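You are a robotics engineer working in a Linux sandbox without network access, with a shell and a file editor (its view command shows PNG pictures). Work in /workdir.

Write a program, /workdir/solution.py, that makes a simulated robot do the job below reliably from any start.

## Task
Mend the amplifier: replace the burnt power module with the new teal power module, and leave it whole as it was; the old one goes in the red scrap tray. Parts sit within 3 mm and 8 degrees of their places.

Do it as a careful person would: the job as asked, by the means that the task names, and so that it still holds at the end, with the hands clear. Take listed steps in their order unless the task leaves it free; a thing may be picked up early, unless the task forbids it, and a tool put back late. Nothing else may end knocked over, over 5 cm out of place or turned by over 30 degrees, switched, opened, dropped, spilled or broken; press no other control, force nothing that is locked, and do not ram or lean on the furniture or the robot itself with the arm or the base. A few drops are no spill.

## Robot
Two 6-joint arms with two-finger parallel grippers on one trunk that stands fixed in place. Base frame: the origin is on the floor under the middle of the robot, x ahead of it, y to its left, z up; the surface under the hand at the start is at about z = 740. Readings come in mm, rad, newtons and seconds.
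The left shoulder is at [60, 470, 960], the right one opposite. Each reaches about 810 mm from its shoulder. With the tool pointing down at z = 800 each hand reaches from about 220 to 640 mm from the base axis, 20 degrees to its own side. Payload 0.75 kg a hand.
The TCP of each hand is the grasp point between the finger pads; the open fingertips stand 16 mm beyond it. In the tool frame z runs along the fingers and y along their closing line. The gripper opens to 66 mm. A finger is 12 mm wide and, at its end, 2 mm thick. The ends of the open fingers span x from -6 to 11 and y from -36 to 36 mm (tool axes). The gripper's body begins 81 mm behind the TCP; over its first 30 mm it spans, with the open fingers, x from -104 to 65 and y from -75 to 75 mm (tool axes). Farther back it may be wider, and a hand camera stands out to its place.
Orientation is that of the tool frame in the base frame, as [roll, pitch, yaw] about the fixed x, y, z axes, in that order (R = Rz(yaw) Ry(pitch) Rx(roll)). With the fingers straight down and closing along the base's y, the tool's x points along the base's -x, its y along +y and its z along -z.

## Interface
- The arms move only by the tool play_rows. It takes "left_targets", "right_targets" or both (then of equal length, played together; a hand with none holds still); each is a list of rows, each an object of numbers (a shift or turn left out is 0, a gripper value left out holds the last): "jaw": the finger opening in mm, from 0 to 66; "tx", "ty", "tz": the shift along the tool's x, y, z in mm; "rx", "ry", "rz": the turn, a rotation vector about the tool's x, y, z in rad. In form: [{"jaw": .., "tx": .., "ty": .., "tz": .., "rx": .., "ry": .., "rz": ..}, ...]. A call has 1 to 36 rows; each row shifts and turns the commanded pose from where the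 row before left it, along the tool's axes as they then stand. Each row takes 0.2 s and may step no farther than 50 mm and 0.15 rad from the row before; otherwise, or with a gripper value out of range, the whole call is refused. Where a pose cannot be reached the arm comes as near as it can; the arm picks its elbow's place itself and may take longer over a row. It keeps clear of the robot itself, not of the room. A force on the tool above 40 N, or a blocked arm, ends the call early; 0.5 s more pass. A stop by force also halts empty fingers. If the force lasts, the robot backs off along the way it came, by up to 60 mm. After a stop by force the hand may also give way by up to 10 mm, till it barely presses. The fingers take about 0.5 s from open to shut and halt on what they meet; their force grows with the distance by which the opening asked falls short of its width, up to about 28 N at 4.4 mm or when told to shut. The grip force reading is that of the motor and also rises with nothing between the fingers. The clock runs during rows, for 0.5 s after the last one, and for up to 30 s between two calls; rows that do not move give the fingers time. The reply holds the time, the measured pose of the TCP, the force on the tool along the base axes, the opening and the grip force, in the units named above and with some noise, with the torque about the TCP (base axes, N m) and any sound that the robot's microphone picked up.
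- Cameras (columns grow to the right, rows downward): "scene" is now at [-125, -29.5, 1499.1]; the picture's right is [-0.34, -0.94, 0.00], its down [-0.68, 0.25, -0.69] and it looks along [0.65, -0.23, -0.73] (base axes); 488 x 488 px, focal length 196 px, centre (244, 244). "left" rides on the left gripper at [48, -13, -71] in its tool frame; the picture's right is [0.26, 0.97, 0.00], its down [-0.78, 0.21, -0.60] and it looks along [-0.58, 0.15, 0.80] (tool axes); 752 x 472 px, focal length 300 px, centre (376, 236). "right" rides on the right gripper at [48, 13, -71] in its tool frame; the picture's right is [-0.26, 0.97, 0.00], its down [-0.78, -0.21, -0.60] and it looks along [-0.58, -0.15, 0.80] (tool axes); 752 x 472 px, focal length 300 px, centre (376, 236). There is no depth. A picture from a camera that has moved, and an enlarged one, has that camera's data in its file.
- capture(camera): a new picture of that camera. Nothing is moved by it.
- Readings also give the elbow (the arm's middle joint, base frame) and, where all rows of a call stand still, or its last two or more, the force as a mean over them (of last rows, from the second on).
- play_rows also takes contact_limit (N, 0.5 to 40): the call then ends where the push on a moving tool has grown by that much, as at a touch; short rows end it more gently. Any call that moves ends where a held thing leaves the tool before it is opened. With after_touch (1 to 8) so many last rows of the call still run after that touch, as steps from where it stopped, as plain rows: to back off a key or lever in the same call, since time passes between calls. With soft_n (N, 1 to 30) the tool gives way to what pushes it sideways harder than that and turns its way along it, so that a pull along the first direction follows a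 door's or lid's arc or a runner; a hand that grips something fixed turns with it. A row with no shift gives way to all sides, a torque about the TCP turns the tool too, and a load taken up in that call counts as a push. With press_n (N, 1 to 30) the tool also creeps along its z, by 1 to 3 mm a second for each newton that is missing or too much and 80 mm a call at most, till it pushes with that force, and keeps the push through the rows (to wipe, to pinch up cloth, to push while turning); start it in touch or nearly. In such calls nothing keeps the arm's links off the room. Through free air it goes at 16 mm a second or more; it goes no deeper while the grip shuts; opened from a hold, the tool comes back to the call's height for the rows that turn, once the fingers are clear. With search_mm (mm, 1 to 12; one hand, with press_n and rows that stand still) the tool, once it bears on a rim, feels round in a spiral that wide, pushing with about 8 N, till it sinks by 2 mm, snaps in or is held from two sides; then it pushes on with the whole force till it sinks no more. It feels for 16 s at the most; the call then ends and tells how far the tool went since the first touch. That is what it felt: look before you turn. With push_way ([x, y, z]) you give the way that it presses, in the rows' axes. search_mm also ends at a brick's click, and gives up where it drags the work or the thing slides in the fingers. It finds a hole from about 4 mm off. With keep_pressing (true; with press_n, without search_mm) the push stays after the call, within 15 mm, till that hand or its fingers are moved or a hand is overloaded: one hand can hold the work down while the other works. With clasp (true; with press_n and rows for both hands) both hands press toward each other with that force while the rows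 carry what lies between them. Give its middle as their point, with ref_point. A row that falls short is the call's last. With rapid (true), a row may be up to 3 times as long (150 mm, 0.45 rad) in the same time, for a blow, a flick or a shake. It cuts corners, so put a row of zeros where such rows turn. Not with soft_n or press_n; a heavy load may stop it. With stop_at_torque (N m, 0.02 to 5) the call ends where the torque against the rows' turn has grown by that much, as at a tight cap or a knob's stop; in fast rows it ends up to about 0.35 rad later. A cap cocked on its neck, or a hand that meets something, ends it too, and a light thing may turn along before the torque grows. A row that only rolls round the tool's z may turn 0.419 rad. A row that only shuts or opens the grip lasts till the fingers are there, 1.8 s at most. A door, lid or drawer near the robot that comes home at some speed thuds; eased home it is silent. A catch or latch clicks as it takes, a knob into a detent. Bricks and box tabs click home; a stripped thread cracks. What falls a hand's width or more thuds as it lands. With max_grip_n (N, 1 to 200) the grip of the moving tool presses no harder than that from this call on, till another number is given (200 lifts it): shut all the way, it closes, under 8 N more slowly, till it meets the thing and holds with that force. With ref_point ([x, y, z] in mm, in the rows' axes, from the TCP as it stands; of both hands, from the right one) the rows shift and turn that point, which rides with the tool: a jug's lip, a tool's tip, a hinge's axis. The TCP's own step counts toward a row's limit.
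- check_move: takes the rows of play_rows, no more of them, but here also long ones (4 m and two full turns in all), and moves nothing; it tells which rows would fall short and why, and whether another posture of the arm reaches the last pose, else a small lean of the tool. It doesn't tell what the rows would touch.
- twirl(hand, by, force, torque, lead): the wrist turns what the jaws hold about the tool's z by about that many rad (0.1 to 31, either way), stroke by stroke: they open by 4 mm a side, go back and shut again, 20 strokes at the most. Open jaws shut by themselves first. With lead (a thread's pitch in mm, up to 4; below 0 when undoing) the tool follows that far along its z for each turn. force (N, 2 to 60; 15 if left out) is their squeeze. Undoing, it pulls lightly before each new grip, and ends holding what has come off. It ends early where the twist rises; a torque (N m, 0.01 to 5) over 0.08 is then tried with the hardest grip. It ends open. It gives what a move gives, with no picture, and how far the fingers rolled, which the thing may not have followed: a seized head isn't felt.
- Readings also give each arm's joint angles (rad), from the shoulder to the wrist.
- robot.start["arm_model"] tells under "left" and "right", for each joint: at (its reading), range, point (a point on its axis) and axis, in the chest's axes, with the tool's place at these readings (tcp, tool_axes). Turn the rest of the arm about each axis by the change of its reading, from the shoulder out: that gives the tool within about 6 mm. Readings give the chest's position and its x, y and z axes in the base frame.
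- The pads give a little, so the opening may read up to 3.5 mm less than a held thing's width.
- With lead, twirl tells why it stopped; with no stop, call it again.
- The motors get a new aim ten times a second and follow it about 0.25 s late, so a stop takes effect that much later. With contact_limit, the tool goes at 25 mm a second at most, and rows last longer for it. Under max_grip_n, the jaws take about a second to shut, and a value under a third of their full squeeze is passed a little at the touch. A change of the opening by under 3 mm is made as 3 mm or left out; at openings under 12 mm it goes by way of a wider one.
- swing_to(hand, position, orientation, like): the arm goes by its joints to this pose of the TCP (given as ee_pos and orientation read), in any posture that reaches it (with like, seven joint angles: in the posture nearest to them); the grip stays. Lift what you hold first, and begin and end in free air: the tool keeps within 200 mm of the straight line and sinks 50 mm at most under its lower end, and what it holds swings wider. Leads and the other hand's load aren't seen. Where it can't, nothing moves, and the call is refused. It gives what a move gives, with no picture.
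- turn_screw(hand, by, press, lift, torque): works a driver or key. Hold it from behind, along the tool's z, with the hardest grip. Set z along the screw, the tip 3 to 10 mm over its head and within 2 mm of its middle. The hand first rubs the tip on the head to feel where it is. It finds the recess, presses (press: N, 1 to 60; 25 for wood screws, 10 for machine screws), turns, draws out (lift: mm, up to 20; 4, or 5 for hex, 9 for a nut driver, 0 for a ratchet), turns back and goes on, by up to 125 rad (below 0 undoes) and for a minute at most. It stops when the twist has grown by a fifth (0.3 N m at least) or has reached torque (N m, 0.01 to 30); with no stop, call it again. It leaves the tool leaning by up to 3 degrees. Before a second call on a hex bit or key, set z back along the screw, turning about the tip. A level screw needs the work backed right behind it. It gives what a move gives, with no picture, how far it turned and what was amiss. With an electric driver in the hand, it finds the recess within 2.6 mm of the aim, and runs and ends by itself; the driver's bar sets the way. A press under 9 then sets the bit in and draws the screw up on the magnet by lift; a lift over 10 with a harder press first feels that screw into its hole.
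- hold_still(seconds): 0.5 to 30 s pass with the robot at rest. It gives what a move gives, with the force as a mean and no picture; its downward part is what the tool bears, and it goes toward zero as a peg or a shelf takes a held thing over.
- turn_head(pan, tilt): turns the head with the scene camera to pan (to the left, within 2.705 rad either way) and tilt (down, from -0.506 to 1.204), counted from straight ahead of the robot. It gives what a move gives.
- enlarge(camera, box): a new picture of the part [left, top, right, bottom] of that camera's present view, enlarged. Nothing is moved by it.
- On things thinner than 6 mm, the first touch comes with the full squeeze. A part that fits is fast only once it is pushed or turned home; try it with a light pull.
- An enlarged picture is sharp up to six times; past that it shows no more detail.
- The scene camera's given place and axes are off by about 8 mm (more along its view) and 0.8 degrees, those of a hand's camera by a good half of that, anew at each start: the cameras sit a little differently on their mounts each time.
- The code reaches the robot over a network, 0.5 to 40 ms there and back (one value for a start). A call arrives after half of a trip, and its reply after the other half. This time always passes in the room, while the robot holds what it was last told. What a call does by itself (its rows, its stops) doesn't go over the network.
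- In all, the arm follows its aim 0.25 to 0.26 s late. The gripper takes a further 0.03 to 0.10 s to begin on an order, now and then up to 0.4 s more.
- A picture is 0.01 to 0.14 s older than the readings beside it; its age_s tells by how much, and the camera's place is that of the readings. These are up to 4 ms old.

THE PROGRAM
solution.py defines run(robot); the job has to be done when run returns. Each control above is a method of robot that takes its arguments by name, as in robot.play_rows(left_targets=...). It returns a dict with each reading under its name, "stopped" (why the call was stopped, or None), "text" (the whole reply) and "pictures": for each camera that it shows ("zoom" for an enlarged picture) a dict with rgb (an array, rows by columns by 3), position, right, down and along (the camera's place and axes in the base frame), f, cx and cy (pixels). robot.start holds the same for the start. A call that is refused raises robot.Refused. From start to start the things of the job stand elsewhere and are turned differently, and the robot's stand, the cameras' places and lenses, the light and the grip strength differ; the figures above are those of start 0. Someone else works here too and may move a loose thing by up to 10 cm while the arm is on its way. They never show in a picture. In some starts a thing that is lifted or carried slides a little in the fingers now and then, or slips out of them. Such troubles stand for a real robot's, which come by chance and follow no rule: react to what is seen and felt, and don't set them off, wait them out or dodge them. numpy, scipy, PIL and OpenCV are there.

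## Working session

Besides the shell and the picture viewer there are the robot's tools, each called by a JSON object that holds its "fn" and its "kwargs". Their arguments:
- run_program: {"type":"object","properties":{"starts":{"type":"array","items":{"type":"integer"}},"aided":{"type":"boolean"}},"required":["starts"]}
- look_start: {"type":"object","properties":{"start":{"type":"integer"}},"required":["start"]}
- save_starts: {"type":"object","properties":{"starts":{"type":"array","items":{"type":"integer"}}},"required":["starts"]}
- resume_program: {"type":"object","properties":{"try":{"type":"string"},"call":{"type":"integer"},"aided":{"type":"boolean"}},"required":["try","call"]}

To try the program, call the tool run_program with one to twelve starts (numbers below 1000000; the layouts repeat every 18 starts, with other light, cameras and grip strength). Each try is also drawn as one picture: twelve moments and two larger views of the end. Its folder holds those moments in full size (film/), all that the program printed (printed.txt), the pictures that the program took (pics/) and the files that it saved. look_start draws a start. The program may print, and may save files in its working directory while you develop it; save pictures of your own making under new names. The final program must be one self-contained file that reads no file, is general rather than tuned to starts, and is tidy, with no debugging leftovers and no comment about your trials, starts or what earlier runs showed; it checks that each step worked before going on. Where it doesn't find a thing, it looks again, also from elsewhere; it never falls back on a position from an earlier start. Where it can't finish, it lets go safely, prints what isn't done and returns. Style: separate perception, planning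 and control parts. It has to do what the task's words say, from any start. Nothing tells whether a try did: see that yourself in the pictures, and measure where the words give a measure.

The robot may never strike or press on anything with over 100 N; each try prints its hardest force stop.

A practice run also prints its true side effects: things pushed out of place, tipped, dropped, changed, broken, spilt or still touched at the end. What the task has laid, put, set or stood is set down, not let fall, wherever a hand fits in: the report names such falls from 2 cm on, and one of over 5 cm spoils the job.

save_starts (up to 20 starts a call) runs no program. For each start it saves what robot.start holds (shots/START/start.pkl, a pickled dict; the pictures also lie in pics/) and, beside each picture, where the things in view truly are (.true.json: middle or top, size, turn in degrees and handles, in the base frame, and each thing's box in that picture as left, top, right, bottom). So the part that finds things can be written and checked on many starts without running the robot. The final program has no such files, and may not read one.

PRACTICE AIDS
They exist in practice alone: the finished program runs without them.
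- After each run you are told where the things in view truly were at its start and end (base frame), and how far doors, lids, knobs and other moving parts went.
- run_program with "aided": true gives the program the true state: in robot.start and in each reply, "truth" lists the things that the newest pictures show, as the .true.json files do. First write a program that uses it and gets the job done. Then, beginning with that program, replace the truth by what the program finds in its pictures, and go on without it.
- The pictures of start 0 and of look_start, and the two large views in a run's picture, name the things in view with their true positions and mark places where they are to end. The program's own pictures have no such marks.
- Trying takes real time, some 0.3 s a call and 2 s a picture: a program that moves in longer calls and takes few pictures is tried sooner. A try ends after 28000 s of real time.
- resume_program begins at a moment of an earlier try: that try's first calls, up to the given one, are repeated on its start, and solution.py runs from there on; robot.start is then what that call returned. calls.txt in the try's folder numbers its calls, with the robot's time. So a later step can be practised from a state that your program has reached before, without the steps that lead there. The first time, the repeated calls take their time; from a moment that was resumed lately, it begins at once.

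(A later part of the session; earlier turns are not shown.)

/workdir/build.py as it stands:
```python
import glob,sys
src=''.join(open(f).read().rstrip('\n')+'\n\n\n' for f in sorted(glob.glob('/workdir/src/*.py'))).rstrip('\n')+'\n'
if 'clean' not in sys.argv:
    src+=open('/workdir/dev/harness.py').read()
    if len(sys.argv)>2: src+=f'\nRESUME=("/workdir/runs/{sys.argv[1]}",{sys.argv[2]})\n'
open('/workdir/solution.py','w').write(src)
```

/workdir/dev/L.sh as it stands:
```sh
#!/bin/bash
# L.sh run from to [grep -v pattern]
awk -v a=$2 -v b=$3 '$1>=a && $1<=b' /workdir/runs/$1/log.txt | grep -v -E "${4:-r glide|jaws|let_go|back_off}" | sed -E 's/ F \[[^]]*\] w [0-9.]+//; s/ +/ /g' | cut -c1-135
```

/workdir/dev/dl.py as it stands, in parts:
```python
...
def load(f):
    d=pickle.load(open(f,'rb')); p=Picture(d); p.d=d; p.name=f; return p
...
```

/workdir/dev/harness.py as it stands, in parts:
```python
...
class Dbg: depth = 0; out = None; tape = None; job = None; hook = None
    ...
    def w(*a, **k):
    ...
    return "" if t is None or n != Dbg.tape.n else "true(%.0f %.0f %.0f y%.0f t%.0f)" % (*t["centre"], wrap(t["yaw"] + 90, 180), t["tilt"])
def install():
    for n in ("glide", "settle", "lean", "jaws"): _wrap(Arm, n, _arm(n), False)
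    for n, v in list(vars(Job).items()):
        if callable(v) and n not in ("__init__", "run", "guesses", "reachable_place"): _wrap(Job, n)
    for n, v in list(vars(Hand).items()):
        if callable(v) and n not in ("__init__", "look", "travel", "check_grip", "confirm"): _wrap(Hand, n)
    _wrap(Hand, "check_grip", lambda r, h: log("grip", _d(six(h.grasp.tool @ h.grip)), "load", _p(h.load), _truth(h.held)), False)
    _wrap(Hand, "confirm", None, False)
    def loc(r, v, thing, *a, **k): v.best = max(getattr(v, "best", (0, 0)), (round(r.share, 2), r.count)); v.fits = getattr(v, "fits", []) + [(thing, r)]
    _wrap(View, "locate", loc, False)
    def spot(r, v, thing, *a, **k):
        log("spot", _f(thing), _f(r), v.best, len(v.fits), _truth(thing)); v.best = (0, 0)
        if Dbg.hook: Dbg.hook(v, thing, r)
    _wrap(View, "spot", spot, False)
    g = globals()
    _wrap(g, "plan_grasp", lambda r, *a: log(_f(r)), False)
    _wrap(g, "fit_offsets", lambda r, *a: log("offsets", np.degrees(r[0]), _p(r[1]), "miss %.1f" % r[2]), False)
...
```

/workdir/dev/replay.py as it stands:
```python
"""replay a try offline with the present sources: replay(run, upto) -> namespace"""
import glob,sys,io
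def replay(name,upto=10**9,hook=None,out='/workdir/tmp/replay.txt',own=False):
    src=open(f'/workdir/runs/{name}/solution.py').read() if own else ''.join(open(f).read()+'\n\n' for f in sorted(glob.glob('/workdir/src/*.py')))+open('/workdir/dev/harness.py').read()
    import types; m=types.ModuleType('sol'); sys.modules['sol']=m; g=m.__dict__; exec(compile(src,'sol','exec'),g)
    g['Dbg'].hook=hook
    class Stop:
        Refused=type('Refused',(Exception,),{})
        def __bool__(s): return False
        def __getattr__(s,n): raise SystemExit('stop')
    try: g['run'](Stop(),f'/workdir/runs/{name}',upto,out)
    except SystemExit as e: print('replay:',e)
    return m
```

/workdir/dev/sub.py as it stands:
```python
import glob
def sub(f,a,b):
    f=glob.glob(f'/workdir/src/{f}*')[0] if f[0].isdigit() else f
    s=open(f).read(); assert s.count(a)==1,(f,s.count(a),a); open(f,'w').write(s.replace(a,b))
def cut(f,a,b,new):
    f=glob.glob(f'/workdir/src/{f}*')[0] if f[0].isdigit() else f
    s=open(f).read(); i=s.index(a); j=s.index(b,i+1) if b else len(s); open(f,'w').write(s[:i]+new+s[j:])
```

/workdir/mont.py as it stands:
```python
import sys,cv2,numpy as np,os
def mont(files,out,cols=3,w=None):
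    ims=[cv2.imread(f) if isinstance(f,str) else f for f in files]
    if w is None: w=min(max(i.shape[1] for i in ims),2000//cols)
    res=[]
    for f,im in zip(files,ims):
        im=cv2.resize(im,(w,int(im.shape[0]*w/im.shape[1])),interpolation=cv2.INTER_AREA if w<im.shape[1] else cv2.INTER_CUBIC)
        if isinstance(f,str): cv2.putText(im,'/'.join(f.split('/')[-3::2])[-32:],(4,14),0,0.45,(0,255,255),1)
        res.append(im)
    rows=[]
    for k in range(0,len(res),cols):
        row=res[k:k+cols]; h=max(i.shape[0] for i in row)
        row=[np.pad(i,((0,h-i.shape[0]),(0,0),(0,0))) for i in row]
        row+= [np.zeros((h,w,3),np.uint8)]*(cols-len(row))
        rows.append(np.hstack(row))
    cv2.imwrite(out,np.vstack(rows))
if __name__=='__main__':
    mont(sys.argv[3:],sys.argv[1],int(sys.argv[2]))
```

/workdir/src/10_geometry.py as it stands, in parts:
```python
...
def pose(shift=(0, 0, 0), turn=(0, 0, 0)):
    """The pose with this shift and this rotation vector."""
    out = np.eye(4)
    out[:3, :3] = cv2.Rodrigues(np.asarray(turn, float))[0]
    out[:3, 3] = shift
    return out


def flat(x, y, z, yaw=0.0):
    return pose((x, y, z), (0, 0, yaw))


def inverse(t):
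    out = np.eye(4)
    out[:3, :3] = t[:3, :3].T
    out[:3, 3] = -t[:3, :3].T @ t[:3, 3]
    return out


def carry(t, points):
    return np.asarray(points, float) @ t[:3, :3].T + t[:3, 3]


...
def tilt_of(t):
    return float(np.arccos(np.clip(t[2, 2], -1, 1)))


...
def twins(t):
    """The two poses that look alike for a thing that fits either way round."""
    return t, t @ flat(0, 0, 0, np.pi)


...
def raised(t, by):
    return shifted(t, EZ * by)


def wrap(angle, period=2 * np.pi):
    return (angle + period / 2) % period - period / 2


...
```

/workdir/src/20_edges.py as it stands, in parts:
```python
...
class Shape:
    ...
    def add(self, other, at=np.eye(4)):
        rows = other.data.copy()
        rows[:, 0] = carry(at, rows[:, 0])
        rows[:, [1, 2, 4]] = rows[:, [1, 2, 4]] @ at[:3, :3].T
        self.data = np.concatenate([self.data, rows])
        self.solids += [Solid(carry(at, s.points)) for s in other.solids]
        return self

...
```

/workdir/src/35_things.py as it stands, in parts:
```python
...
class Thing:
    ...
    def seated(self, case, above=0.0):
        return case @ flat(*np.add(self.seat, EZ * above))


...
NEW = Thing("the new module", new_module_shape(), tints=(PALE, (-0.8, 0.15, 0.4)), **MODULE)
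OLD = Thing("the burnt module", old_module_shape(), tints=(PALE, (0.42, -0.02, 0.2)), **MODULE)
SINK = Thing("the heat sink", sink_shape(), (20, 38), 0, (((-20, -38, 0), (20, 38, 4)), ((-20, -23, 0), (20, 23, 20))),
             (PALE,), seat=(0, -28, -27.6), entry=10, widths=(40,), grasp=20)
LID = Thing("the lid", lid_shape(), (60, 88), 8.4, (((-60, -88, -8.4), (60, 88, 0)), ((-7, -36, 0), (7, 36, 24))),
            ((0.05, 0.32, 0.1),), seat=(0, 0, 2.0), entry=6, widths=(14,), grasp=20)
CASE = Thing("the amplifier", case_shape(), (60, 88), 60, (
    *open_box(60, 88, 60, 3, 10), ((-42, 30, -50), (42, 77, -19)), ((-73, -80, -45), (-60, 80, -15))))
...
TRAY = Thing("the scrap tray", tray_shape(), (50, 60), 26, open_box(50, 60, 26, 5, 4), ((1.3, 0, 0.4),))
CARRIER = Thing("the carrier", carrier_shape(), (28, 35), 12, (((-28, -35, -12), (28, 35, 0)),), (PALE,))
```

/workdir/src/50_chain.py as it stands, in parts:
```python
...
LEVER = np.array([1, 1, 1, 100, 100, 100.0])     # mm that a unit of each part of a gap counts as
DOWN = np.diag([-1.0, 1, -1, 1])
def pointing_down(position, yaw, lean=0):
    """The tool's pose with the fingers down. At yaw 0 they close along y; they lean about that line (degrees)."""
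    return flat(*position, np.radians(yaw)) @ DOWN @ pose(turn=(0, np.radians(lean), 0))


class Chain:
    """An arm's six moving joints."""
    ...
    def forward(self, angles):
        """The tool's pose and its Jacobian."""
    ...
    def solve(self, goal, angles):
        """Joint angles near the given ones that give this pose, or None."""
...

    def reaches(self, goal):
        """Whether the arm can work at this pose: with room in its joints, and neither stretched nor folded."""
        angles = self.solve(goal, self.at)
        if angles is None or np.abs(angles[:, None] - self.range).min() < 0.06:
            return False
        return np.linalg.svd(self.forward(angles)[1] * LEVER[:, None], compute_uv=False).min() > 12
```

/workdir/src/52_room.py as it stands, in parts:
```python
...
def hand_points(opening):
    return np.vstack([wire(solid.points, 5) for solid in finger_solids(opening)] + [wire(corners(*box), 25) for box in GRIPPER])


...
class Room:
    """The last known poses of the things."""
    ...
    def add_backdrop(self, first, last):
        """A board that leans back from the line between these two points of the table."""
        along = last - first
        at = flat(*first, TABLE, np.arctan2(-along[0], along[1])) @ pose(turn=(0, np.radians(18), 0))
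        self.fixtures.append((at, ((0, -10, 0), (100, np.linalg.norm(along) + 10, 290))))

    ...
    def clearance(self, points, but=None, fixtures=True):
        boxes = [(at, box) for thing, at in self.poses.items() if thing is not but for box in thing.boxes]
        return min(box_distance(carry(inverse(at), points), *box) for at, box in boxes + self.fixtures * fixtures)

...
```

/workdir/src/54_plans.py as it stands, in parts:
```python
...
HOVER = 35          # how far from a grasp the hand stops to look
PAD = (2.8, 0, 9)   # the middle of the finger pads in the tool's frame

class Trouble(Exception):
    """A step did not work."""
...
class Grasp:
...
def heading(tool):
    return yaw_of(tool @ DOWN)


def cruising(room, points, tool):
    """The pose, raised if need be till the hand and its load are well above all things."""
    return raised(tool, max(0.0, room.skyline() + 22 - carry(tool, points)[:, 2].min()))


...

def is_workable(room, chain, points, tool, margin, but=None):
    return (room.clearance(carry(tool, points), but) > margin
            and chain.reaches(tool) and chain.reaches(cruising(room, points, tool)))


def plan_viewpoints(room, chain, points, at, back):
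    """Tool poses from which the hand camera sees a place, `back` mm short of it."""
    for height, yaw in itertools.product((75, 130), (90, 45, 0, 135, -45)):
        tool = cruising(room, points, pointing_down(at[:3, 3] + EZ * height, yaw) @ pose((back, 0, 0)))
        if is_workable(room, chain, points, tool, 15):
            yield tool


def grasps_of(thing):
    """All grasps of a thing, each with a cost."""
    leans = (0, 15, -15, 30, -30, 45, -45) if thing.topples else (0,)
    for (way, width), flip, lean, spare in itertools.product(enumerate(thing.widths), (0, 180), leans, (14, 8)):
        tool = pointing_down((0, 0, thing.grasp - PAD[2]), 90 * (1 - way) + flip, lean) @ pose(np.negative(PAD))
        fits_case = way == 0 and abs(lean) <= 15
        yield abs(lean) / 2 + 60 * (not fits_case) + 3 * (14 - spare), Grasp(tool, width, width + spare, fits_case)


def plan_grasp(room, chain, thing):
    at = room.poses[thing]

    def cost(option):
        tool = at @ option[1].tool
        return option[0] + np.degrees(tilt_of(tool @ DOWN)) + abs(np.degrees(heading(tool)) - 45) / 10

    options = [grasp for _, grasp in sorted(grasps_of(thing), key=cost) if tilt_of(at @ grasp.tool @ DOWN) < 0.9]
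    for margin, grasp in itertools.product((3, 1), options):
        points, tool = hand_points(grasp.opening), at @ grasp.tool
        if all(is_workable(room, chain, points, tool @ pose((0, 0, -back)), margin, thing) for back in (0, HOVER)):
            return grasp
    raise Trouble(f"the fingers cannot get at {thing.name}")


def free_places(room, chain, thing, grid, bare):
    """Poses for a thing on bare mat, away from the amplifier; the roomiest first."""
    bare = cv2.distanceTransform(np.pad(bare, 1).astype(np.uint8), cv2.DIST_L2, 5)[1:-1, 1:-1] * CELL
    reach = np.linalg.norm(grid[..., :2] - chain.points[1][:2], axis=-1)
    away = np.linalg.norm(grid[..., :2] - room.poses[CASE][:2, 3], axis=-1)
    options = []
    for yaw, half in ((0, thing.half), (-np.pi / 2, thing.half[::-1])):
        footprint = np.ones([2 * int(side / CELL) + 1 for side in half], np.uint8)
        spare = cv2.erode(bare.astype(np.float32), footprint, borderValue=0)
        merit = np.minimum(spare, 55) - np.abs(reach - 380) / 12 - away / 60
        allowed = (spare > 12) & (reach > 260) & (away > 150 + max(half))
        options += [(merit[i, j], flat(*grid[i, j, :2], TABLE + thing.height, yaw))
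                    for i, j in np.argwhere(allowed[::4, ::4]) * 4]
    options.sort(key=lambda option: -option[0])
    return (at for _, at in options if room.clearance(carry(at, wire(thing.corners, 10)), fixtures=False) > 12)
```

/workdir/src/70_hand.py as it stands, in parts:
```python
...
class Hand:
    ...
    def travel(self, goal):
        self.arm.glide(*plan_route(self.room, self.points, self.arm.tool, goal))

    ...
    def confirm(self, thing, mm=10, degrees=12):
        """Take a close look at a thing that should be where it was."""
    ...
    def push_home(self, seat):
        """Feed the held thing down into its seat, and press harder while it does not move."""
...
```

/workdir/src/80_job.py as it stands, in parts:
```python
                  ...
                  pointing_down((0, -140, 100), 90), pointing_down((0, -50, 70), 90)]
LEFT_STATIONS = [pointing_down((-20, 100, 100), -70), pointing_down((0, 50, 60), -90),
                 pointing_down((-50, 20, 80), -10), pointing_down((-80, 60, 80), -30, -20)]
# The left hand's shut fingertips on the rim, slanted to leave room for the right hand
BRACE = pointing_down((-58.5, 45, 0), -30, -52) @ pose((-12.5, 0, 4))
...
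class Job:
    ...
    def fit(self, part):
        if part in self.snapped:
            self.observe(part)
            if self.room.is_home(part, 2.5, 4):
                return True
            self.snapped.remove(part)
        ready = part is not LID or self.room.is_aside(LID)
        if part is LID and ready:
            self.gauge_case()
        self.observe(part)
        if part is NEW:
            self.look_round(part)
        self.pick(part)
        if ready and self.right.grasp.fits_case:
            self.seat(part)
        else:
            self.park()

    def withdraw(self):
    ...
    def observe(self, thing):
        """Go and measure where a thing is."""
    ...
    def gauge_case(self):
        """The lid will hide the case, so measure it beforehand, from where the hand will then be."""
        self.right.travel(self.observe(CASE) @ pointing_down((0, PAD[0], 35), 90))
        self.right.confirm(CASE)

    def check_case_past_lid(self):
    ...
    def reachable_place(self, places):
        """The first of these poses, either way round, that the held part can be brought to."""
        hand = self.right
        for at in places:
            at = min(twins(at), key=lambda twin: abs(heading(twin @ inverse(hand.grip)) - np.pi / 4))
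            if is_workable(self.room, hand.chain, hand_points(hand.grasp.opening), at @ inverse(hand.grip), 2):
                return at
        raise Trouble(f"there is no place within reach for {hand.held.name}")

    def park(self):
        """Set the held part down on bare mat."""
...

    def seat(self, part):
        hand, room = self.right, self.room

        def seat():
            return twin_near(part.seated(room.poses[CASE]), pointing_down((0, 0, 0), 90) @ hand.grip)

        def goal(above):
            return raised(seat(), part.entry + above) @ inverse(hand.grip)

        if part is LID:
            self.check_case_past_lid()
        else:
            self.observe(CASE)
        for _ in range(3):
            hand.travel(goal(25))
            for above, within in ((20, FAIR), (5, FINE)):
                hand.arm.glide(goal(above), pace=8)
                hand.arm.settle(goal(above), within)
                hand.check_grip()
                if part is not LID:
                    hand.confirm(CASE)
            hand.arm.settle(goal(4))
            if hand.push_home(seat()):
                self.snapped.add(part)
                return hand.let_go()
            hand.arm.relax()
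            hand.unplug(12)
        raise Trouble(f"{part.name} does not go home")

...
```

View /workdir/tmp/m.png

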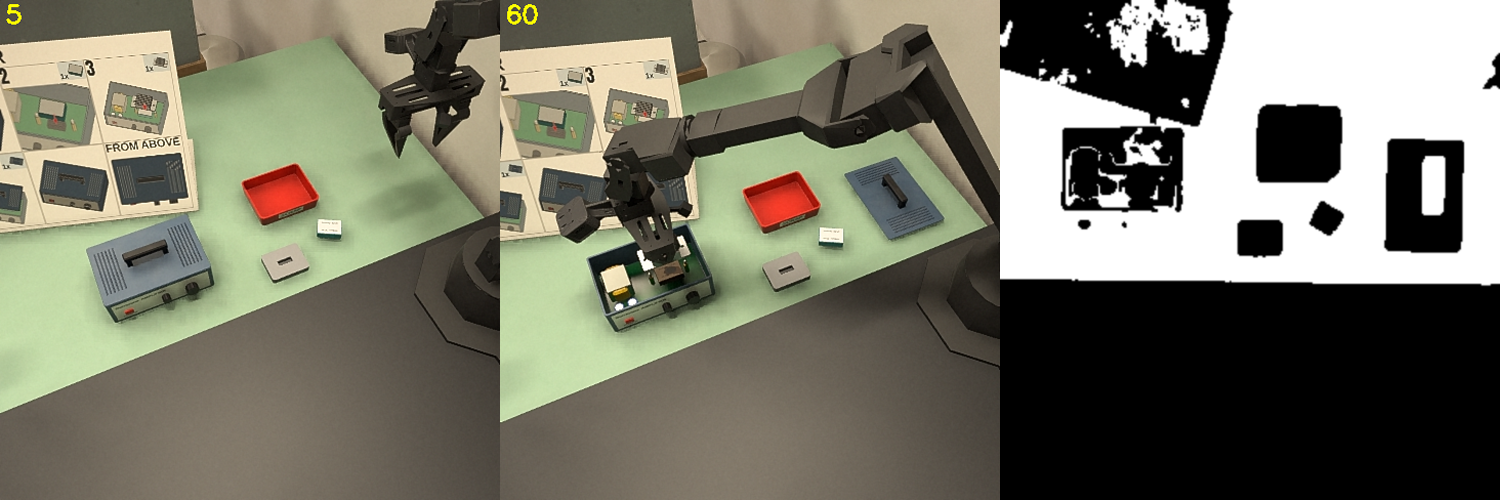

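```bash
cd /workdir; cat > dev/t23.py <<'E'
from replay import replay
import cv2,numpy as np
m=replay('023_start9',70); j=m.Dbg.job; h=j.right
at=next(m.free_places(j.room,h.chain,h.held,j.head.grid,j.head.bare)); T=at@m.inverse(h.grip)
print(at[:3,3], j.room.clearance(m.carry(T,m.hand_points(54))), h.chain.reaches(T))
def sv(c,T):
    a=c.solve(T,c.at)
    return '  - ' if a is None else '%3.0f'%(np.linalg.svd(c.forward(a)[1]*m.LEVER[:,None],compute_uv=False).min())
P=m.pointing_down
for x in (345,466):
  print(x,[sv(j.left.chain,m.flat(x,-30,800)@s) for s in (P((-30,100,100),-70),P((-10,70,60),-90,-15),P((-10,70,60),-90,15),P((-75,40,80),-10),P((-80,60,80),-30,-20),m.BRACE)],
   [sv(h.chain,m.flat(x,-30,802)@s) for s in m.RIGHT_STATIONS], [sv(h.chain,m.flat(x,-30,802)@P((0,0,z),90,l)) for l in (-15,-10,10) for z in (20,60)])
E
PYTHONPATH=$PYTHONPATH:dev python3 dev/t23.py | tail -3
```

```text
[ 510.0 -470.0  740.0] 1.3784449562463124 True
345 [' 49', ' 46', ' 36', ' 45', ' 41', ' 25'] [' 47', ' 56', ' 56', ' 48'] [' 44', ' 46', ' 46', ' 46', ' 37', ' 36']
466 [' 34', ' 36', '  - ', ' 29', ' 44', ' 17'] [' 35', ' 47', ' 44', ' 31'] [' 33', ' 32', ' 29', ' 27', '  - ', '  - ']
```

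```bash
cd /workdir; PYTHONPATH=$PYTHONPATH:dev python3 - <<'E'
from sub import *
cut('50','    def reaches',None,'''    def ease(self, goal):
        """How freely the arm moves at this pose (mm/rad): little if it is stretched, folded or at a joint's end."""
        angles = self.solve(goal, self.at)
        if angles is None or np.abs(angles[:, None] - self.range).min() < 0.06:
            return 0.0
        return np.linalg.svd(self.forward(angles)[1] * LEVER[:, None], compute_uv=False).min()
''')
cut('54','def is_workable','def plan_viewpoints','''def is_workable(room, chain, points, tool, margin, but=None, ease=12):
    return (room.clearance(carry(tool, points), but) > margin
            and chain.ease(tool) > ease and chain.ease(raised(cruising(room, points, tool), 15)) > 10)


''')
cut('54','def grasps_of','def free_places','''def grasps_of(thing):
    """All grasps of a thing, each with a cost. Lid and heat sink are to stay the way round they were."""
    for (way, width), flip, lean, spare in itertools.product(
            enumerate(thing.widths), (0, 180), (0, 15, -15, 30, -30, 45, -45), (14, 8)):
        tool = pointing_down((0, 0, thing.grasp - PAD[2]), 90 * (1 - way) + flip, lean) @ pose(np.negative(PAD))
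        cost = abs(lean) / 2 + 3 * (14 - spare) + (0 if thing.topples else flip)
        yield cost, Grasp(tool, width, width + spare, way == 0 and abs(lean) <= 15)


def plan_seat(room, chain, thing, grasp):
    """The thing's pose in the case's frame if it can be seated in this grasp, else None."""
    case = room.poses[CASE]
    seats = sorted(twins(thing.seated(np.eye(4))), key=lambda seat: abs(heading(case @ seat @ grasp.tool) - np.pi / 4))
    for seat in seats * grasp.fits_case:
        if is_workable(room, chain, hand_points(grasp.opening), case @ seat @ grasp.tool, 1, thing, EASY):
            return seat
    return None


def plan_grasp(room, chain, thing):
    """The best grasp of a thing where it lies; if possible, one in which it can be seated."""
    at = room.poses[thing]

    def cost(option):
        tool = at @ option[1].tool
        return option[0] + np.degrees(tilt_of(tool @ DOWN)) + abs(np.degrees(heading(tool)) - 45) / 10

    options = [grasp for _, grasp in sorted(grasps_of(thing), key=cost) if tilt_of(at @ grasp.tool @ DOWN) < 0.9]
    for margin, ease, direct in ((2.3, EASY, True), (2.3, EASY, False), (0.5, 12, False)):
        for grasp in options:
            ends = (at @ grasp.tool @ pose((0, 0, -back)) for back in (0, HOVER))
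            if ((grasp.fits_case or not direct)
                    and all(is_workable(room, chain, hand_points(grasp.opening), end, margin, thing, ease) for end in ends)
                    and not (direct and plan_seat(room, chain, thing, grasp) is None)):
                return grasp
    raise Trouble(f"the fingers cannot get at {thing.name}")


''')
sub('54',"PAD = (2.8","EASY = 20           # the arm's ease that fine work needs\nPAD = (2.8")
sub('35','widths=(40,), grasp=20','widths=(40,), grasp=21.5'); sub('35','widths=(14,), grasp=20','widths=(14,), grasp=21.5')
sub('80',"at @ inverse(hand.grip), 2)","raised(at, 4) @ inverse(hand.grip), 2)")
sub('80','''        if ready and self.right.grasp.fits_case:
            self.seat(part)
        else:
            self.park()
''','''        seat = plan_seat(self.room, self.right.chain, part, self.right.grasp)
        if ready and seat is not None:
            self.seat(part, seat)
        else:
            self.park()
''')
cut('80','    def seat(self','        if part is LID:','''    def seat(self, part, seat):
        hand, room = self.right, self.room

        def goal(above):
            return raised(room.poses[CASE] @ seat, part.entry + above) @ inverse(hand.grip)

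''')
sub('80','push_home(seat())','push_home(room.poses[CASE] @ seat)')
sub('80','''        self.right.travel(self.observe(CASE) @ pointing_down((0, PAD[0], 35), 90))
        self.right.confirm(CASE)
''','''        hand, case = self.right, self.observe(CASE)
        grasp = plan_grasp(self.room, hand.chain, LID)
        seat = plan_seat(self.room, hand.chain, LID, grasp)
        if seat is not None:
            hand.travel(raised(case @ seat @ grasp.tool, 12))
            hand.confirm(CASE)
''')
cut('80','LEFT_STATIONS','# The left hand','''LEFT_STATIONS = [pointing_down((-30, 100, 100), -70), pointing_down((-10, 70, 60), -90, -15),
                 pointing_down((-75, 40, 80), -10), pointing_down((-80, 60, 80), -30, -20)]
''')
sub('/workdir/dev/harness.py','def install():','''_said = set()
def print(*a, file=None):
    import builtins
    if file: return builtins.print(*a, file=file)
    if a not in _said: builtins.print(*a)
    _said.add(a)
def install():''')
E
python3 build.py; cat > dev/t24.py <<'E'
# grasp plans on true layouts
from dl import *
import time
st=pickle.load(open('shots/4/start.pkl','rb')); c=Chain(st['arm_model']['right'],np.round(st['chest position']))
for s in range(18):
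    th={}
    for f in glob.glob(f'shots/{s}/pics/*.true.json'):
        for t in json.load(open(f))['things']:
            if 'centre' in t: th[t['name']]=t
    for err in (-11,11):
        r=Room()
        def P(k,z): t=th[k]; return flat(t['centre'][0]+err,t['centre'][1],z,wrap(np.radians(t['yaw']+90),np.pi))
        r.poses={CASE:P('amplifier lid',800),TRAY:P('red scrap tray',766),CARRIER:P('module carrier',752),NEW:P('teal power module',760.3)}
        if 'leaflet' in th: t=th['leaflet']; r.add_backdrop(*carry(flat(*t['centre'],np.radians(t['yaw'])),[(210,-96,0),(-210,-96,0)])[:,:2]+(err,0))
        out=[]; t0=time.time()
        for T in (NEW,OLD,SINK,LID):
            if T is not NEW: r.poses[T]=T.seated(r.poses[CASE])
            g=plan_grasp(r,c,T); w=r.poses[T]@g.tool; se=plan_seat(r,c,T,g)
            out.append('y%4.0f t%2.0f o%d %s'%(np.degrees(heading(w)),np.degrees(tilt_of(w@DOWN)),g.opening,'--- ' if se is None else '%4.0f'%np.degrees(heading(r.poses[CASE]@se@g.tool))))
        if err<0 or th['amplifier lid']['centre'][0]>450: print('%2d'%s,' | '.join(out),'%.1fs'%(time.time()-t0))
E
PYTHONPATH=$PYTHONPATH:dev python3 dev/t24.py
```

```text
 0 y   3 t 0 o46   90 | y  90 t 0 o46   90 | y  90 t 0 o54   90 | y  90 t15 o28   90 0.1s
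 0 y   3 t 0 o46   90 | y  90 t 0 o46   90 | y  90 t 0 o54   90 | y  90 t15 o28   90 0.1s
 1 y  20 t 0 o46   90 | y  90 t 0 o46   90 | y  90 t 0 o54   90 | y  90 t15 o28   90 0.1s
 1 y  20 t 0 o46   90 | y  90 t 0 o46   90 | y  90 t 0 o54   90 | y  90 t15 o28   90 0.1s
 2 y  73 t 0 o46   90 | y  90 t 0 o46   90 | y  90 t 0 o54   90 | y  90 t 0 o28   90 0.1s
 3 y  34 t15 o46   90 | y  90 t 0 o46   90 | y  90 t 0 o54   90 | y  90 t15 o28   90 0.1s
 3 y  34 t15 o46   90 | y  90 t 0 o46   90 | y  90 t 0 o54   90 | y  90 t15 o28   90 0.1s
 4 y 135 t 0 o46   90 | y  90 t 0 o46   90 | y  90 t 0 o54   90 | y  90 t 0 o28   90 0.1s
 5 y  26 t 0 o46   90 | y  90 t 0 o46   90 | y  90 t 0 o54   90 | y  90 t 0 o28   90 0.1s
 6 y -10 t 0 o46   90 | y  90 t 0 o46   90 | y  90 t 0 o54   90 | y  90 t 0 o28   90 0.1s
 7 y   8 t 0 o58 ---  | y  90 t 0 o46   90 | y  90 t 0 o54   90 | y  90 t 0 o28   90 0.1s
 8 y  79 t 0 o46   90 | y  90 t 0 o46   90 | y  90 t 0 o54   90 | y  90 t 0 o28   90 0.1s
 9 y  61 t 0 o46   90 | y  90 t 0 o46   90 | y  90 t 0 o54   90 | y  90 t 0 o28   90 0.1s
10 y  87 t 0 o46   90 | y  90 t 0 o46   90 | y  90 t 0 o54   90 | y  90 t15 o28   90 0.1s
10 y  87 t 0 o46   90 | y  90 t 0 o46   90 | y  90 t 0 o54   90 | y  90 t15 o28   90 0.1s
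11 y 140 t 0 o46   90 | y  90 t 0 o46   90 | y  90 t 0 o54   90 | y  90 t 0 o28   90 0.1s
12 y  25 t 0 o46   90 | y  90 t 0 o46   90 | y  90 t 0 o54   90 | y  90 t 0 o28   90 0.1s
13 y  54 t 0 o46   90 | y  90 t 0 o46   90 | y  90 t 0 o54   90 | y  90 t15 o28   90 0.1s
13 y  54 t 0 o46   90 | y  90 t 0 o46   90 | y  90 t 0 o54   90 | y  90 t15 o28   90 0.1s
14 y  69 t 0 o46   90 | y  90 t 0 o46   90 | y  90 t 0 o54   90 | y  90 t 0 o28   90 0.1s
15 y  96 t 0 o46   90 | y  90 t 0 o46   90 | y  90 t 0 o54   90 | y  90 t15 o28   90 0.1s
15 y  96 t 0 o46   90 | y  90 t 0 o46   90 | y  90 t 0 o54   90 | y  90 t15 o28   90 0.1s
16 y-131 t 0 o46   90 | y  90 t 0 o46   90 | y  90 t 0 o54   90 | y  90 t 0 o28   90 0.1s
17 y 131 t 0 o46   90 | y  90 t 0 o46   90 | y  90 t 0 o54   90 | y  90 t15 o28   90 0.1s
17 y 131 t 0 o46   90 | y  90 t 0 o46   90 | y  90 t 0 o54   90 | y  90 t15 o28   90 0.1s
```

{"fn": "run_program", "kwargs": {"starts": [0,1,3,9,13,16,17,8], "aided": true}}

```text
start 0: the program ran to its end; ended at 318 s after 276 calls; force stops 0; side effects: none; picture: runs/024_start0/film.png
truly, at the start (base frame, mm): teal power module middle [321.0, -119.0, 750.0], turned 3.0 degrees; amplifier lid middle [455.0, -30.0, 810.0], turned -90.0 degrees; red scrap tray top [525.0, -300.0, 744.0], turned -90.0 degrees; amplifier middle [449.0, -30.0, 770.0], turned -90.0 degrees; module carrier middle [385.0, -245.0, 746.0], turned -90.0 degrees; red scrap tray middle [525.0, -300.0, 753.0], turned -90.0 degrees
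truly, at the end (base frame, mm): teal power module middle [454.0, -59.0, 762.0], turned 90.0 degrees; heat sink middle [454.0, -59.0, 782.0], turned -90.0 degrees; amplifier lid middle [454.0, -31.0, 810.0], turned 90.0 degrees; burnt power module middle [527.0, -296.0, 754.0], turned -90.0 degrees; red scrap tray top [525.0, -300.0, 744.0], turned -90.0 degrees; module carrier middle [385.0, -245.0, 746.0], turned -90.0 degrees; red scrap tray middle [525.0, -300.0, 753.0], turned -90.0 degrees; amplifier middle [448.0, -31.0, 770.0], turned -90.0 degrees
fit the new module: the new module is no longer seen where it was
The amplifier is mended.

start 1: the program ran to its end; ended at 333 s after 296 calls; force stops 0; side effects: none; picture: runs/024_start1/film.png
truly, at the start (base frame, mm): teal power module middle [531.0, -175.0, 750.0], turned 20.0 degrees; amplifier lid middle [455.0, -30.0, 810.0], turned -90.0 degrees; red scrap tray top [525.0, -300.0, 744.0], turned -90.0 degrees; module carrier middle [385.0, -245.0, 746.0], turned -90.0 degrees; amplifier middle [449.0, -30.0, 770.0], turned -90.0 degrees; red scrap tray middle [525.0, -300.0, 753.0], turned -90.0 degrees
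truly, at the end (base frame, mm): teal power module middle [457.0, -57.0, 762.0], turned 91.0 degrees; heat sink middle [457.0, -57.0, 782.0], turned -89.0 degrees; amplifier lid middle [457.0, -29.0, 810.0], turned 91.0 degrees; burnt power module middle [529.0, -295.0, 754.0], turned -90.0 degrees; red scrap tray top [525.0, -300.0, 744.0], turned -90.0 degrees; module carrier middle [385.0, -245.0, 746.0], turned -90.0 degrees; red scrap tray middle [525.0, -300.0, 753.0], turned -90.0 degrees; amplifier middle [451.0, -29.0, 770.0], turned -89.0 degrees
The amplifier is mended.

start 3: the program ran to its end; ended at 452 s after 376 calls; force stops 0; side effects: none; picture: runs/024_start3/film.png
truly, at the start (base frame, mm): teal power module middle [419.0, -162.0, 750.0], turned -146.0 degrees; amplifier lid middle [455.0, -30.0, 810.0], turned -90.0 degrees; red scrap tray top [525.0, -300.0, 744.0], turned -90.0 degrees; amplifier middle [449.0, -30.0, 770.0], turned -90.0 degrees; module carrier middle [385.0, -245.0, 746.0], turned -90.0 degrees; red scrap tray middle [525.0, -300.0, 753.0], turned -90.0 degrees; leaflet middle [750.0, -113.0, 873.0], turned -75.0 degrees
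truly, at the end (base frame, mm): teal power module middle [458.0, -57.0, 762.0], turned -89.0 degrees; heat sink middle [458.0, -57.0, 782.0], turned -89.0 degrees; amplifier lid middle [431.0, -490.0, 756.0], turned 179.0 degrees; burnt power module middle [526.0, -295.0, 754.0], turned -89.0 degrees; red scrap tray top [525.0, -300.0, 744.0], turned -90.0 degrees; module carrier middle [385.0, -245.0, 746.0], turned -90.0 degrees; red scrap tray middle [525.0, -300.0, 753.0], turned -90.0 degrees; amplifier middle [451.0, -29.0, 770.0], turned -89.0 degrees
refit the lid: the amplifier is no longer seen where it was
refit the lid: the lid is not seen in the fingers
refit the lid: stopped in row 16 (right hand): the held thing left the tool; the commanded pose is now the measured one
refit the lid: stopped in row 8 (right hand): the held thing left the tool; the commanded pose is now the measured one
Not done: refit the lid

start 9: the program ran to its end; ended at 345 s after 319 calls; force stops 0; side effects: none; picture: runs/024_start9/film.png
truly, at the start (base frame, mm): teal power module middle [314.0, -347.0, 750.0], turned 61.0 degrees; amplifier lid middle [355.0, -30.0, 810.0], turned -90.0 degrees; red scrap tray top [425.0, -300.0, 744.0], turned -90.0 degrees; amplifier middle [349.0, -30.0, 770.0], turned -90.0 degrees; red scrap tray middle [425.0, -300.0, 753.0], turned -90.0 degrees; module carrier middle [285.0, -245.0, 746.0], turned -90.0 degrees; leaflet middle [611.0, 26.0, 873.0], turned -106.0 degrees
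truly, at the end (base frame, mm): teal power module middle [356.0, -58.0, 762.0], turned 90.0 degrees; heat sink middle [356.0, -57.0, 782.0], turned -90.0 degrees; amplifier lid middle [355.0, -29.0, 810.0], turned -90.0 degrees; burnt power module middle [425.0, -295.0, 754.0], turned -90.0 degrees; red scrap tray top [425.0, -300.0, 744.0], turned -90.0 degrees; red scrap tray middle [425.0, -300.0, 753.0], turned -90.0 degrees; module carrier middle [285.0, -245.0, 746.0], turned -90.0 degrees; amplifier middle [349.0, -29.0, 770.0], turned -90.0 degrees
take off the heat sink: there is no free way for the hand
fit the new module: the new module is no longer seen where it was
fit the new module: the fingers cannot get at the new module
The amplifier is mended.

start 13: the program ran to its end; ended at 866 s after 734 calls; force stops 0; side effects: none; picture: runs/024_start13/film.png
truly, at the start (base frame, mm): teal power module middle [397.0, -172.0, 752.0], turned 54.0 degrees; amplifier lid middle [455.0, -30.0, 810.0], turned -90.0 degrees; red scrap tray top [525.0, -300.0, 744.0], turned -90.0 degrees; amplifier middle [449.0, -30.0, 770.0], turned -90.0 degrees; module carrier middle [362.0, -219.0, 746.0], turned -88.0 degrees; red scrap tray middle [525.0, -300.0, 753.0], turned -90.0 degrees; leaflet middle [756.0, -119.0, 873.0], turned -98.0 degrees
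truly, at the end (base frame, mm): teal power module middle [458.0, -56.0, 762.0], turned 90.0 degrees; heat sink middle [458.0, -56.0, 782.0], turned -89.0 degrees; amplifier lid middle [436.0, -485.0, 756.0], turned 179.0 degrees; burnt power module middle [524.0, -296.0, 754.0], turned -90.0 degrees; red scrap tray top [525.0, -300.0, 744.0], turned -90.0 degrees; module carrier middle [361.0, -220.0, 746.0], turned -88.0 degrees; red scrap tray middle [525.0, -300.0, 753.0], turned -90.0 degrees; amplifier middle [452.0, -28.0, 770.0], turned -89.0 degrees
fit the new module: the new module does not go home
refit the lid: the amplifier is no longer seen where it was
Not done: refit the lid

start 16: the program ran to its end; ended at 366 s after 325 calls; force stops 0; side effects: none; picture: runs/024_start16/film.png
truly, at the start (base frame, mm): teal power module middle [456.0, -140.0, 750.0], turned -131.0 degrees; amplifier lid middle [355.0, -30.0, 810.0], turned -90.0 degrees; red scrap tray top [425.0, -300.0, 744.0], turned -90.0 degrees; red scrap tray middle [425.0, -300.0, 753.0], turned -90.0 degrees; amplifier middle [349.0, -30.0, 770.0], turned -90.0 degrees; module carrier middle [285.0, -245.0, 746.0], turned -90.0 degrees; leaflet middle [665.0, -119.0, 873.0], turned -102.0 degrees
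truly, at the end (base frame, mm): heat sink middle [362.0, -54.0, 782.0], turned -87.0 degrees; amplifier lid middle [361.0, -26.0, 810.0], turned -87.0 degrees; burnt power module middle [427.0, -296.0, 754.0], turned -90.0 degrees; red scrap tray top [425.0, -300.0, 744.0], turned -90.0 degrees; red scrap tray middle [425.0, -300.0, 753.0], turned -90.0 degrees; module carrier middle [285.0, -245.0, 746.0], turned -90.0 degrees; amplifier middle [355.0, -26.0, 770.0], turned -87.0 degrees
put the burnt module in the scrap tray: the burnt module does not come loose
The amplifier is mended.

start 17: the program ran to its end; ended at 730 s after 572 calls; force stops 0; side effects: none; picture: runs/024_start17/film.png
truly, at the start (base frame, mm): teal power module middle [328.0, -133.0, 750.0], turned 131.0 degrees; amplifier lid middle [455.0, -30.0, 810.0], turned -90.0 degrees; red scrap tray top [494.0, -211.0, 744.0], turned 170.0 degrees; module carrier middle [385.0, -245.0, 746.0], turned -90.0 degrees; amplifier middle [449.0, -30.0, 770.0], turned -90.0 degrees; red scrap tray middle [494.0, -211.0, 753.0], turned 170.0 degrees
truly, at the end (base frame, mm): teal power module middle [456.0, -57.0, 762.0], turned 90.0 degrees; heat sink middle [456.0, -57.0, 782.0], turned -90.0 degrees; amplifier lid middle [438.0, -492.0, 756.0], turned 179.0 degrees; burnt power module middle [496.0, -206.0, 754.0], turned 170.0 degrees; red scrap tray top [494.0, -211.0, 744.0], turned 170.0 degrees; module carrier middle [385.0, -245.0, 746.0], turned -90.0 degrees; red scrap tray middle [494.0, -211.0, 753.0], turned 170.0 degrees; amplifier middle [450.0, -29.0, 770.0], turned -90.0 degrees
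refit the lid: the amplifier is no longer seen where it was
Not done: refit the lid

start 8: the program ran to its end; ended at 334 s after 324 calls; force stops 0; side effects: none; picture: runs/024_start8/film.png
truly, at the start (base frame, mm): teal power module middle [338.0, -309.0, 750.0], turned 79.0 degrees; amplifier lid middle [405.0, -30.0, 810.0], turned -90.0 degrees; red scrap tray top [475.0, -300.0, 744.0], turned -90.0 degrees; module carrier middle [335.0, -245.0, 746.0], turned -90.0 degrees; amplifier middle [399.0, -30.0, 770.0], turned -90.0 degrees; red scrap tray middle [475.0, -300.0, 753.0], turned -90.0 degrees; leaflet middle [627.0, 79.0, 873.0], turned -77.0 degrees
truly, at the end (base frame, mm): teal power module middle [407.0, -57.0, 762.0], turned 91.0 degrees; heat sink middle [407.0, -57.0, 782.0], turned -89.0 degrees; amplifier lid middle [407.0, -29.0, 810.0], turned -89.0 degrees; burnt power module middle [478.0, -294.0, 754.0], turned -91.0 degrees; red scrap tray top [475.0, -300.0, 744.0], turned -90.0 degrees; module carrier middle [335.0, -245.0, 746.0], turned -90.0 degrees; red scrap tray middle [475.0, -300.0, 753.0], turned -90.0 degrees; amplifier middle [401.0, -29.0, 770.0], turned -89.0 degrees
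The amplifier is mended.
```

```bash
cd /workdir; grep -H '!!' runs/024_*/log.txt | sed -E 's/ +/ /g' | cut -c1-200 | head -30
```

```text
runs/024_start0/log.txt: 146 !! confirm Trouble('the new module is no longer seen where it was')
runs/024_start13/log.txt: 265 !! seat Trouble('the new module does not go home')
runs/024_start13/log.txt: 412 !! check_case_past_lid Trouble('the amplifier is no longer seen where it was')
runs/024_start13/log.txt: 459 !! check_case_past_lid Trouble('the amplifier is no longer seen where it was')
runs/024_start13/log.txt: 502 !! check_case_past_lid Trouble('the amplifier is no longer seen where it was')
runs/024_start13/log.txt: 551 !! check_case_past_lid Trouble('the amplifier is no longer seen where it was')
runs/024_start13/log.txt: 595 !! check_case_past_lid Trouble('the amplifier is no longer seen where it was')
runs/024_start13/log.txt: 631 !! check_case_past_lid Trouble('the amplifier is no longer seen where it was')
runs/024_start13/log.txt: 675 !! check_case_past_lid Trouble('the amplifier is no longer seen where it was')
runs/024_start13/log.txt: 719 !! check_case_past_lid Trouble('the amplifier is no longer seen where it was')
runs/024_start16/log.txt: 130 !! unplug Trouble('the burnt module does not come loose')
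runs/024_start17/log.txt: 272 !! check_case_past_lid Trouble('the amplifier is no longer seen where it was')
runs/024_start17/log.txt: 308 !! check_case_past_lid Trouble('the amplifier is no longer seen where it was')
runs/024_start17/log.txt: 344 !! check_case_past_lid Trouble('the amplifier is no longer seen where it was')
runs/024_start17/log.txt: 384 !! check_case_past_lid Trouble('the amplifier is no longer seen where it was')
runs/024_start17/log.txt: 429 !! check_case_past_lid Trouble('the amplifier is no longer seen where it was')
runs/024_start17/log.txt: 471 !! check_case_past_lid Trouble('the amplifier is no longer seen where it was')
runs/024_start17/log.txt: 507 !! check_case_past_lid Trouble('the amplifier is no longer seen where it was')
runs/024_start17/log.txt: 554 !! check_case_past_lid Trouble('the amplifier is no longer seen where it was')
runs/024_start3/log.txt: 260 !! check_case_past_lid Trouble('the amplifier is no longer seen where it was')
runs/024_start3/log.txt: 265 !! check_grip Trouble('the lid is not seen in the fingers')
runs/024_start3/log.txt: 270 !! check_grip Trouble('the lid is not seen in the fingers')
runs/024_start3/log.txt: 275 !! check_grip Trouble('the lid is not seen in the fingers')
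runs/024_start3/log.txt: 279 !! glide Trouble('stopped in row 16 (right hand): the held thing left the tool; the commanded pose is now the measured one')
runs/024_start3/log.txt: 303 !! glide Trouble('stopped in row 8 (right hand): the held thing left the tool; the commanded pose is now the measured one')
runs/024_start3/log.txt: 329 !! glide Trouble('stopped in row 8 (right hand): the held thing left the tool; the commanded pose is now the measured one')
runs/024_start3/log.txt: 360 !! check_case_past_lid Trouble('the amplifier is no longer seen where it was')
runs/024_start9/log.txt: 72 !! park Trouble('there is no free way for the hand')
runs/024_start9/log.txt: 161 !! confirm Trouble('the new module is no longer seen where it was')
runs/024_start9/log.txt: 166 !! plan_grasp Trouble('the fingers cannot get at the new module')
```

```bash
cd /workdir; echo S0; grep -E 'grasp\[|lower_onto|push_home' runs/024_start0/log.txt | sed -E 's/ +/ /g'; dev/L.sh 024_start0 138 156; echo S9; dev/L.sh 024_start9 68 76;  dev/L.sh 024_start9 152 175; echo S16;  dev/L.sh 024_start16 100 132;
```

```text
S0
 20 grasp[0.0 0.4 21.9 y90.0 t15.0] w14 o28 True
 37 lower_onto [370.0 -470.0 748.4 y0.0 t0.0]
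 51 grasp[0.0 2.8 21.5 y90.0 t0.0] w40 o54 True
 65 lower_onto [510.0 -470.0 740.0 y0.0 t0.0]
 94 grasp[0.0 2.8 3.0 y90.0 t0.0] w32 o46 True
 127 lower_onto [521.9 -290.4 762.6 y0.4 t0.0]
 143 grasp[0.0 2.8 3.0 y90.0 t0.0] w32 o46 True
 151 grasp[0.0 2.8 3.0 y90.0 t0.0] w32 o46 True
 176 push_home [449.5 -51.4 772.8 y0.9 t0.0]
 190 grasp[0.0 2.8 21.5 y90.0 t0.0] w40 o54 True
 221 push_home [449.2 -51.5 772.6 y1.1 t0.0]
 238 grasp[0.0 2.8 21.5 y90.0 t0.0] w14 o28 True
 242 grasp[0.0 2.8 21.5 y90.0 t0.0] w14 o28 True
 260 push_home [448.8 -25.0 802.1 y-179.0 t0.0]
 138 spot scrap tray [522.1 -293.5 765.9 y0.7 t0.1] (1.0, 69) 1 true(525 -300 753 y0 t0)
 139 spot carrier [381.4 -240.1 751.9 y0.8 t0.0] (1.0, 30) 1 true(385 -245 746 y0 t0)
 139 persist fit the new module
 139 fit new module
 139 observe new module
 141 spot new module [315.2 -113.9 760.8 y-86.7 t0.4] (0.99, 141) 1 true(321 -119 750 y-87 t0)
 141 look_round new module
 142 spot amplifier [449.0 -22.6 800.4 y0.9 t0.1] (0.86, 144) 1 true(449 -30 770 y0 t0)
 143 spot carrier [381.5 -238.6 752.1 y0.6 t0.0] (1.0, 17) 1 true(385 -245 746 y0 t0)
 143 pick new module
 143 close_on new module
 143 grasp[0.0 2.8 3.0 y90.0 t0.0] w32 o46 True
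 146 spot new module None (0.0, 131) 1 true(337 -68 750 y-86 t0)
 146 !! confirm Trouble('the new module is no longer seen where it was')
 146 recover
 146 end_brace
 148 fit new module
 148 observe new module
 150 spot new module [333.2 -57.1 760.6 y-85.2 t1.1] (0.88, 164) 3 true(339 -63 750 y-85 t0)
 150 look_round new module
 151 spot amplifier [449.9 -21.7 799.5 y0.8 t0.4] (0.87, 148) 1 true(449 -30 770 y0 t0)
 151 pick new module
 151 close_on new module
 151 grasp[0.0 2.8 3.0 y90.0 t0.0] w32 o46 True
 154 spot new module [333.1 -57.3 761.0 y-84.7 t0.1] (1.0, 131) 1 true(339 -63 750 y-85 t0)
 155 r settle [336.1 -57.2 798.4 y4.9 t0.3] miss -0.2 0.1 0.6 0.2 0.1 0.4 True
 156 r settle [335.4 -57.1 764.6 y5.2 t0.2] miss 0.5 0.0 -0.5 -0.1 0.2 0.1 True
S9
 68 unplug 12
 69 r lean 2 [344.8 -51.8 795.4 y90.7 t0.6] miss -0.2 -0.3 -2.9 -0.1 0.1 -0.0 pop
 69 lift T[344.6 -52.1 792.5 y90.7 t0.7]
 71 grip 0.1 0.2 1.3 0.8 -0.4 -0.3 load [344.1 -54.9 820.6 y0.4 t0.3] true(355 -58 830 y0 t0)
 71 park
 72 !! park Trouble('there is no free way for the hand')
 72 recover
 72 end_brace
 74 park
 152 spot burnt module [416.8 -291.9 765.6 y0.6 t0.6] (1.0, 108) 1 true(425 -295 754 y0 t0)
 152 end_brace
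 152 look_round burnt module
 153 spot scrap tray [415.4 -293.1 762.4 y0.5 t0.1] (1.0, 68) 1 true(425 -300 753 y0 t0)
 154 spot carrier [276.2 -242.7 752.9 y0.5 t0.1] (1.0, 24) 1 true(285 -245 746 y0 t0)
 154 persist fit the new module
 154 fit new module
 154 observe new module
 156 spot new module [305.5 -344.5 761.3 y-28.7 t0.6] (0.95, 131) 1 true(314 -347 750 y-29 t0)
 156 look_round new module
 157 spot scrap tray [422.9 -290.9 758.8 y0.5 t0.3] (1.0, 47) 1 true(425 -300 753 y0 t0)
 158 spot carrier [276.1 -242.5 752.0 y0.2 t0.2] (1.0, 57) 1 true(285 -245 746 y0 t0)
 158 pick new module
 158 close_on new module
 158 grasp[0.0 2.8 3.0 y90.0 t0.0] w32 o46 True
 161 spot new module None (0.0, 131) 1 true(257 -327 750 y-32 t29)
 161 !! confirm Trouble('the new module is no longer seen where it was')
 161 recover
 161 end_brace
 163 fit new module
 163 observe new module
 165 spot new module [229.6 -325.1 756.2 y51.9 t9.2] (0.74, 70) 7 true(240 -322 750 y-35 t29)
 165 look_round new module
 166 spot carrier [276.4 -242.5 752.5 y0.1 t0.2] (1.0, 43) 1 true(285 -245 746 y0 t0)
 166 pick new module
 166 close_on new module
 166 !! plan_grasp Trouble('the fingers cannot get at the new module')
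 166 recover
 166 end_brace
 168 fit new module
 168 observe new module
 170 spot new module [235.6 -322.7 760.8 y-35.0 t28.5] (0.94, 164) 3 true(240 -322 750 y-35 t29)
 170 look_round new module
 171 spot carrier [276.5 -242.8 753.1 y0.2 t0.3] (1.0, 58) 1 true(285 -245 746 y0 t0)
 171 pick new module
 171 close_on new module
 171 grasp[0.4 0.0 3.4 y0.0 t15.0] w44 o58 False
 174 spot new module [236.1 -322.7 759.3 y-34.9 t29.0] (0.97, 141) 1 true(240 -322 750 y-35 t29)
 174 r settle [245.5 -329.2 797.9 y-34.7 t13.5] miss -0.8 0.5 -1.8 -0.3 0.8 -0.2 True
S16
 101 spot burnt module [362.2 -68.5 772.2 y-1.3 t0.1] (1.0, 108) 1 true(355 -58 762 y0 t0)
 101 r settle [362.7 -65.2 810.1 y88.8 t0.2] miss -0.5 -0.5 0.1 0.2 -0.1 -0.2 True
 107 r settle [361.8 -66.0 774.5 y88.8 t0.2] miss 0.4 0.3 0.8 0.1 -0.1 -0.1 True
 108 spot burnt module [361.9 -68.6 772.0 y-1.3 t0.2] (1.0, 108) 1 true(355 -58 762 y0 t0)
 108 r settle [361.8 -66.0 774.5 y88.8 t0.2] miss 0.1 0.2 0.5 0.1 -0.1 -0.1 True
 109 brace
 110 l glide [311.7 8.9 824.4 y-31.6 t51.9] miss 2.2 -1.5 2.8 -0.3 0.1 0.3
 111 l settle [313.0 7.1 824.7 y-31.2 t51.8] miss 0.9 0.3 2.5 -0.2 -0.0 -0.1 True
 112 l glide [314.4 8.2 811.5 y-31.1 t51.6] miss -0.4 -0.7 0.6 -0.3 -0.2 -0.2
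 113 l lean -2 [315.5 7.1 810.5 y-30.8 t52.2] miss -1.5 0.3 -3.3 0.3 0.1 -0.3
 114 l lean -6 [316.4 7.0 810.3 y-30.5 t52.5] miss -2.4 0.4 -3.1 0.8 0.2 -0.4
 115 l lean -10 [316.5 7.0 810.2 y-30.6 t52.7] miss -2.5 0.5 -3.1 0.8 0.3 -0.3
 115 unplug 30
 116 r lean 2 [362.3 -65.7 774.9 y88.6 t0.2] miss -0.1 0.2 -0.2 0.1 -0.1 0.1
 117 r lean 4 [362.3 -65.7 775.1 y88.4 t0.2] miss -0.1 0.2 -0.4 0.1 -0.1 0.3
 118 r lean 6 [362.5 -65.7 775.7 y88.4 t0.2] miss -0.2 0.1 -1.0 0.1 -0.1 0.3
 119 r lean 8 [362.6 -65.7 775.8 y88.4 t0.2] miss -0.3 0.1 -1.1 0.1 -0.1 0.3
 120 r lean 10 [362.6 -65.7 776.7 y88.4 t0.3] miss -0.3 0.2 -2.0 0.1 -0.2 0.3
 121 r lean 12 [363.4 -64.9 777.0 y88.4 t0.1] miss -1.2 -0.6 -2.3 0.0 0.1 0.3
 122 r lean 14 [363.6 -64.8 777.4 y88.4 t0.1] miss -1.4 -0.7 -2.7 0.0 0.1 0.3
 123 r lean 16 [364.0 -64.6 778.0 y88.7 t0.2] miss -1.8 -0.9 -3.3 -0.1 0.2 0.0
 124 r lean 18 [364.3 -64.5 778.4 y88.6 t0.3] miss -2.0 -1.0 -3.7 -0.2 0.2 0.1
 125 r lean 20 [364.5 -64.6 779.2 y88.6 t0.2] miss -2.3 -1.0 -4.5 -0.0 0.2 0.1
 126 r lean 22 [365.1 -64.1 779.5 y88.7 t0.3] miss -2.9 -1.4 -4.8 -0.2 0.3 -0.0
 127 r lean 24 [366.3 -63.4 780.0 y89.2 t0.7] miss -4.0 -2.1 -5.3 -0.4 0.6 -0.5
 128 r lean 26 [366.6 -63.3 780.4 y89.3 t0.8] miss -4.3 -2.2 -5.7 -0.5 0.7 -0.6
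 129 r lean 28 [366.8 -63.1 780.5 y89.3 t0.8] miss -4.6 -2.4 -5.8 -0.5 0.7 -0.6
 130 r lean 30 [366.6 -62.9 781.9 y89.4 t0.7] miss -4.4 -2.6 -7.2 -0.5 0.6 -0.7
 130 !! unplug Trouble('the burnt module does not come loose')
 130 recover
 130 end_brace
 132 l glide [292.4 75.3 855.5 y-30.8 t52.7] miss -2.0 2.6 -3.4 0.9 0.3 -0.0
```

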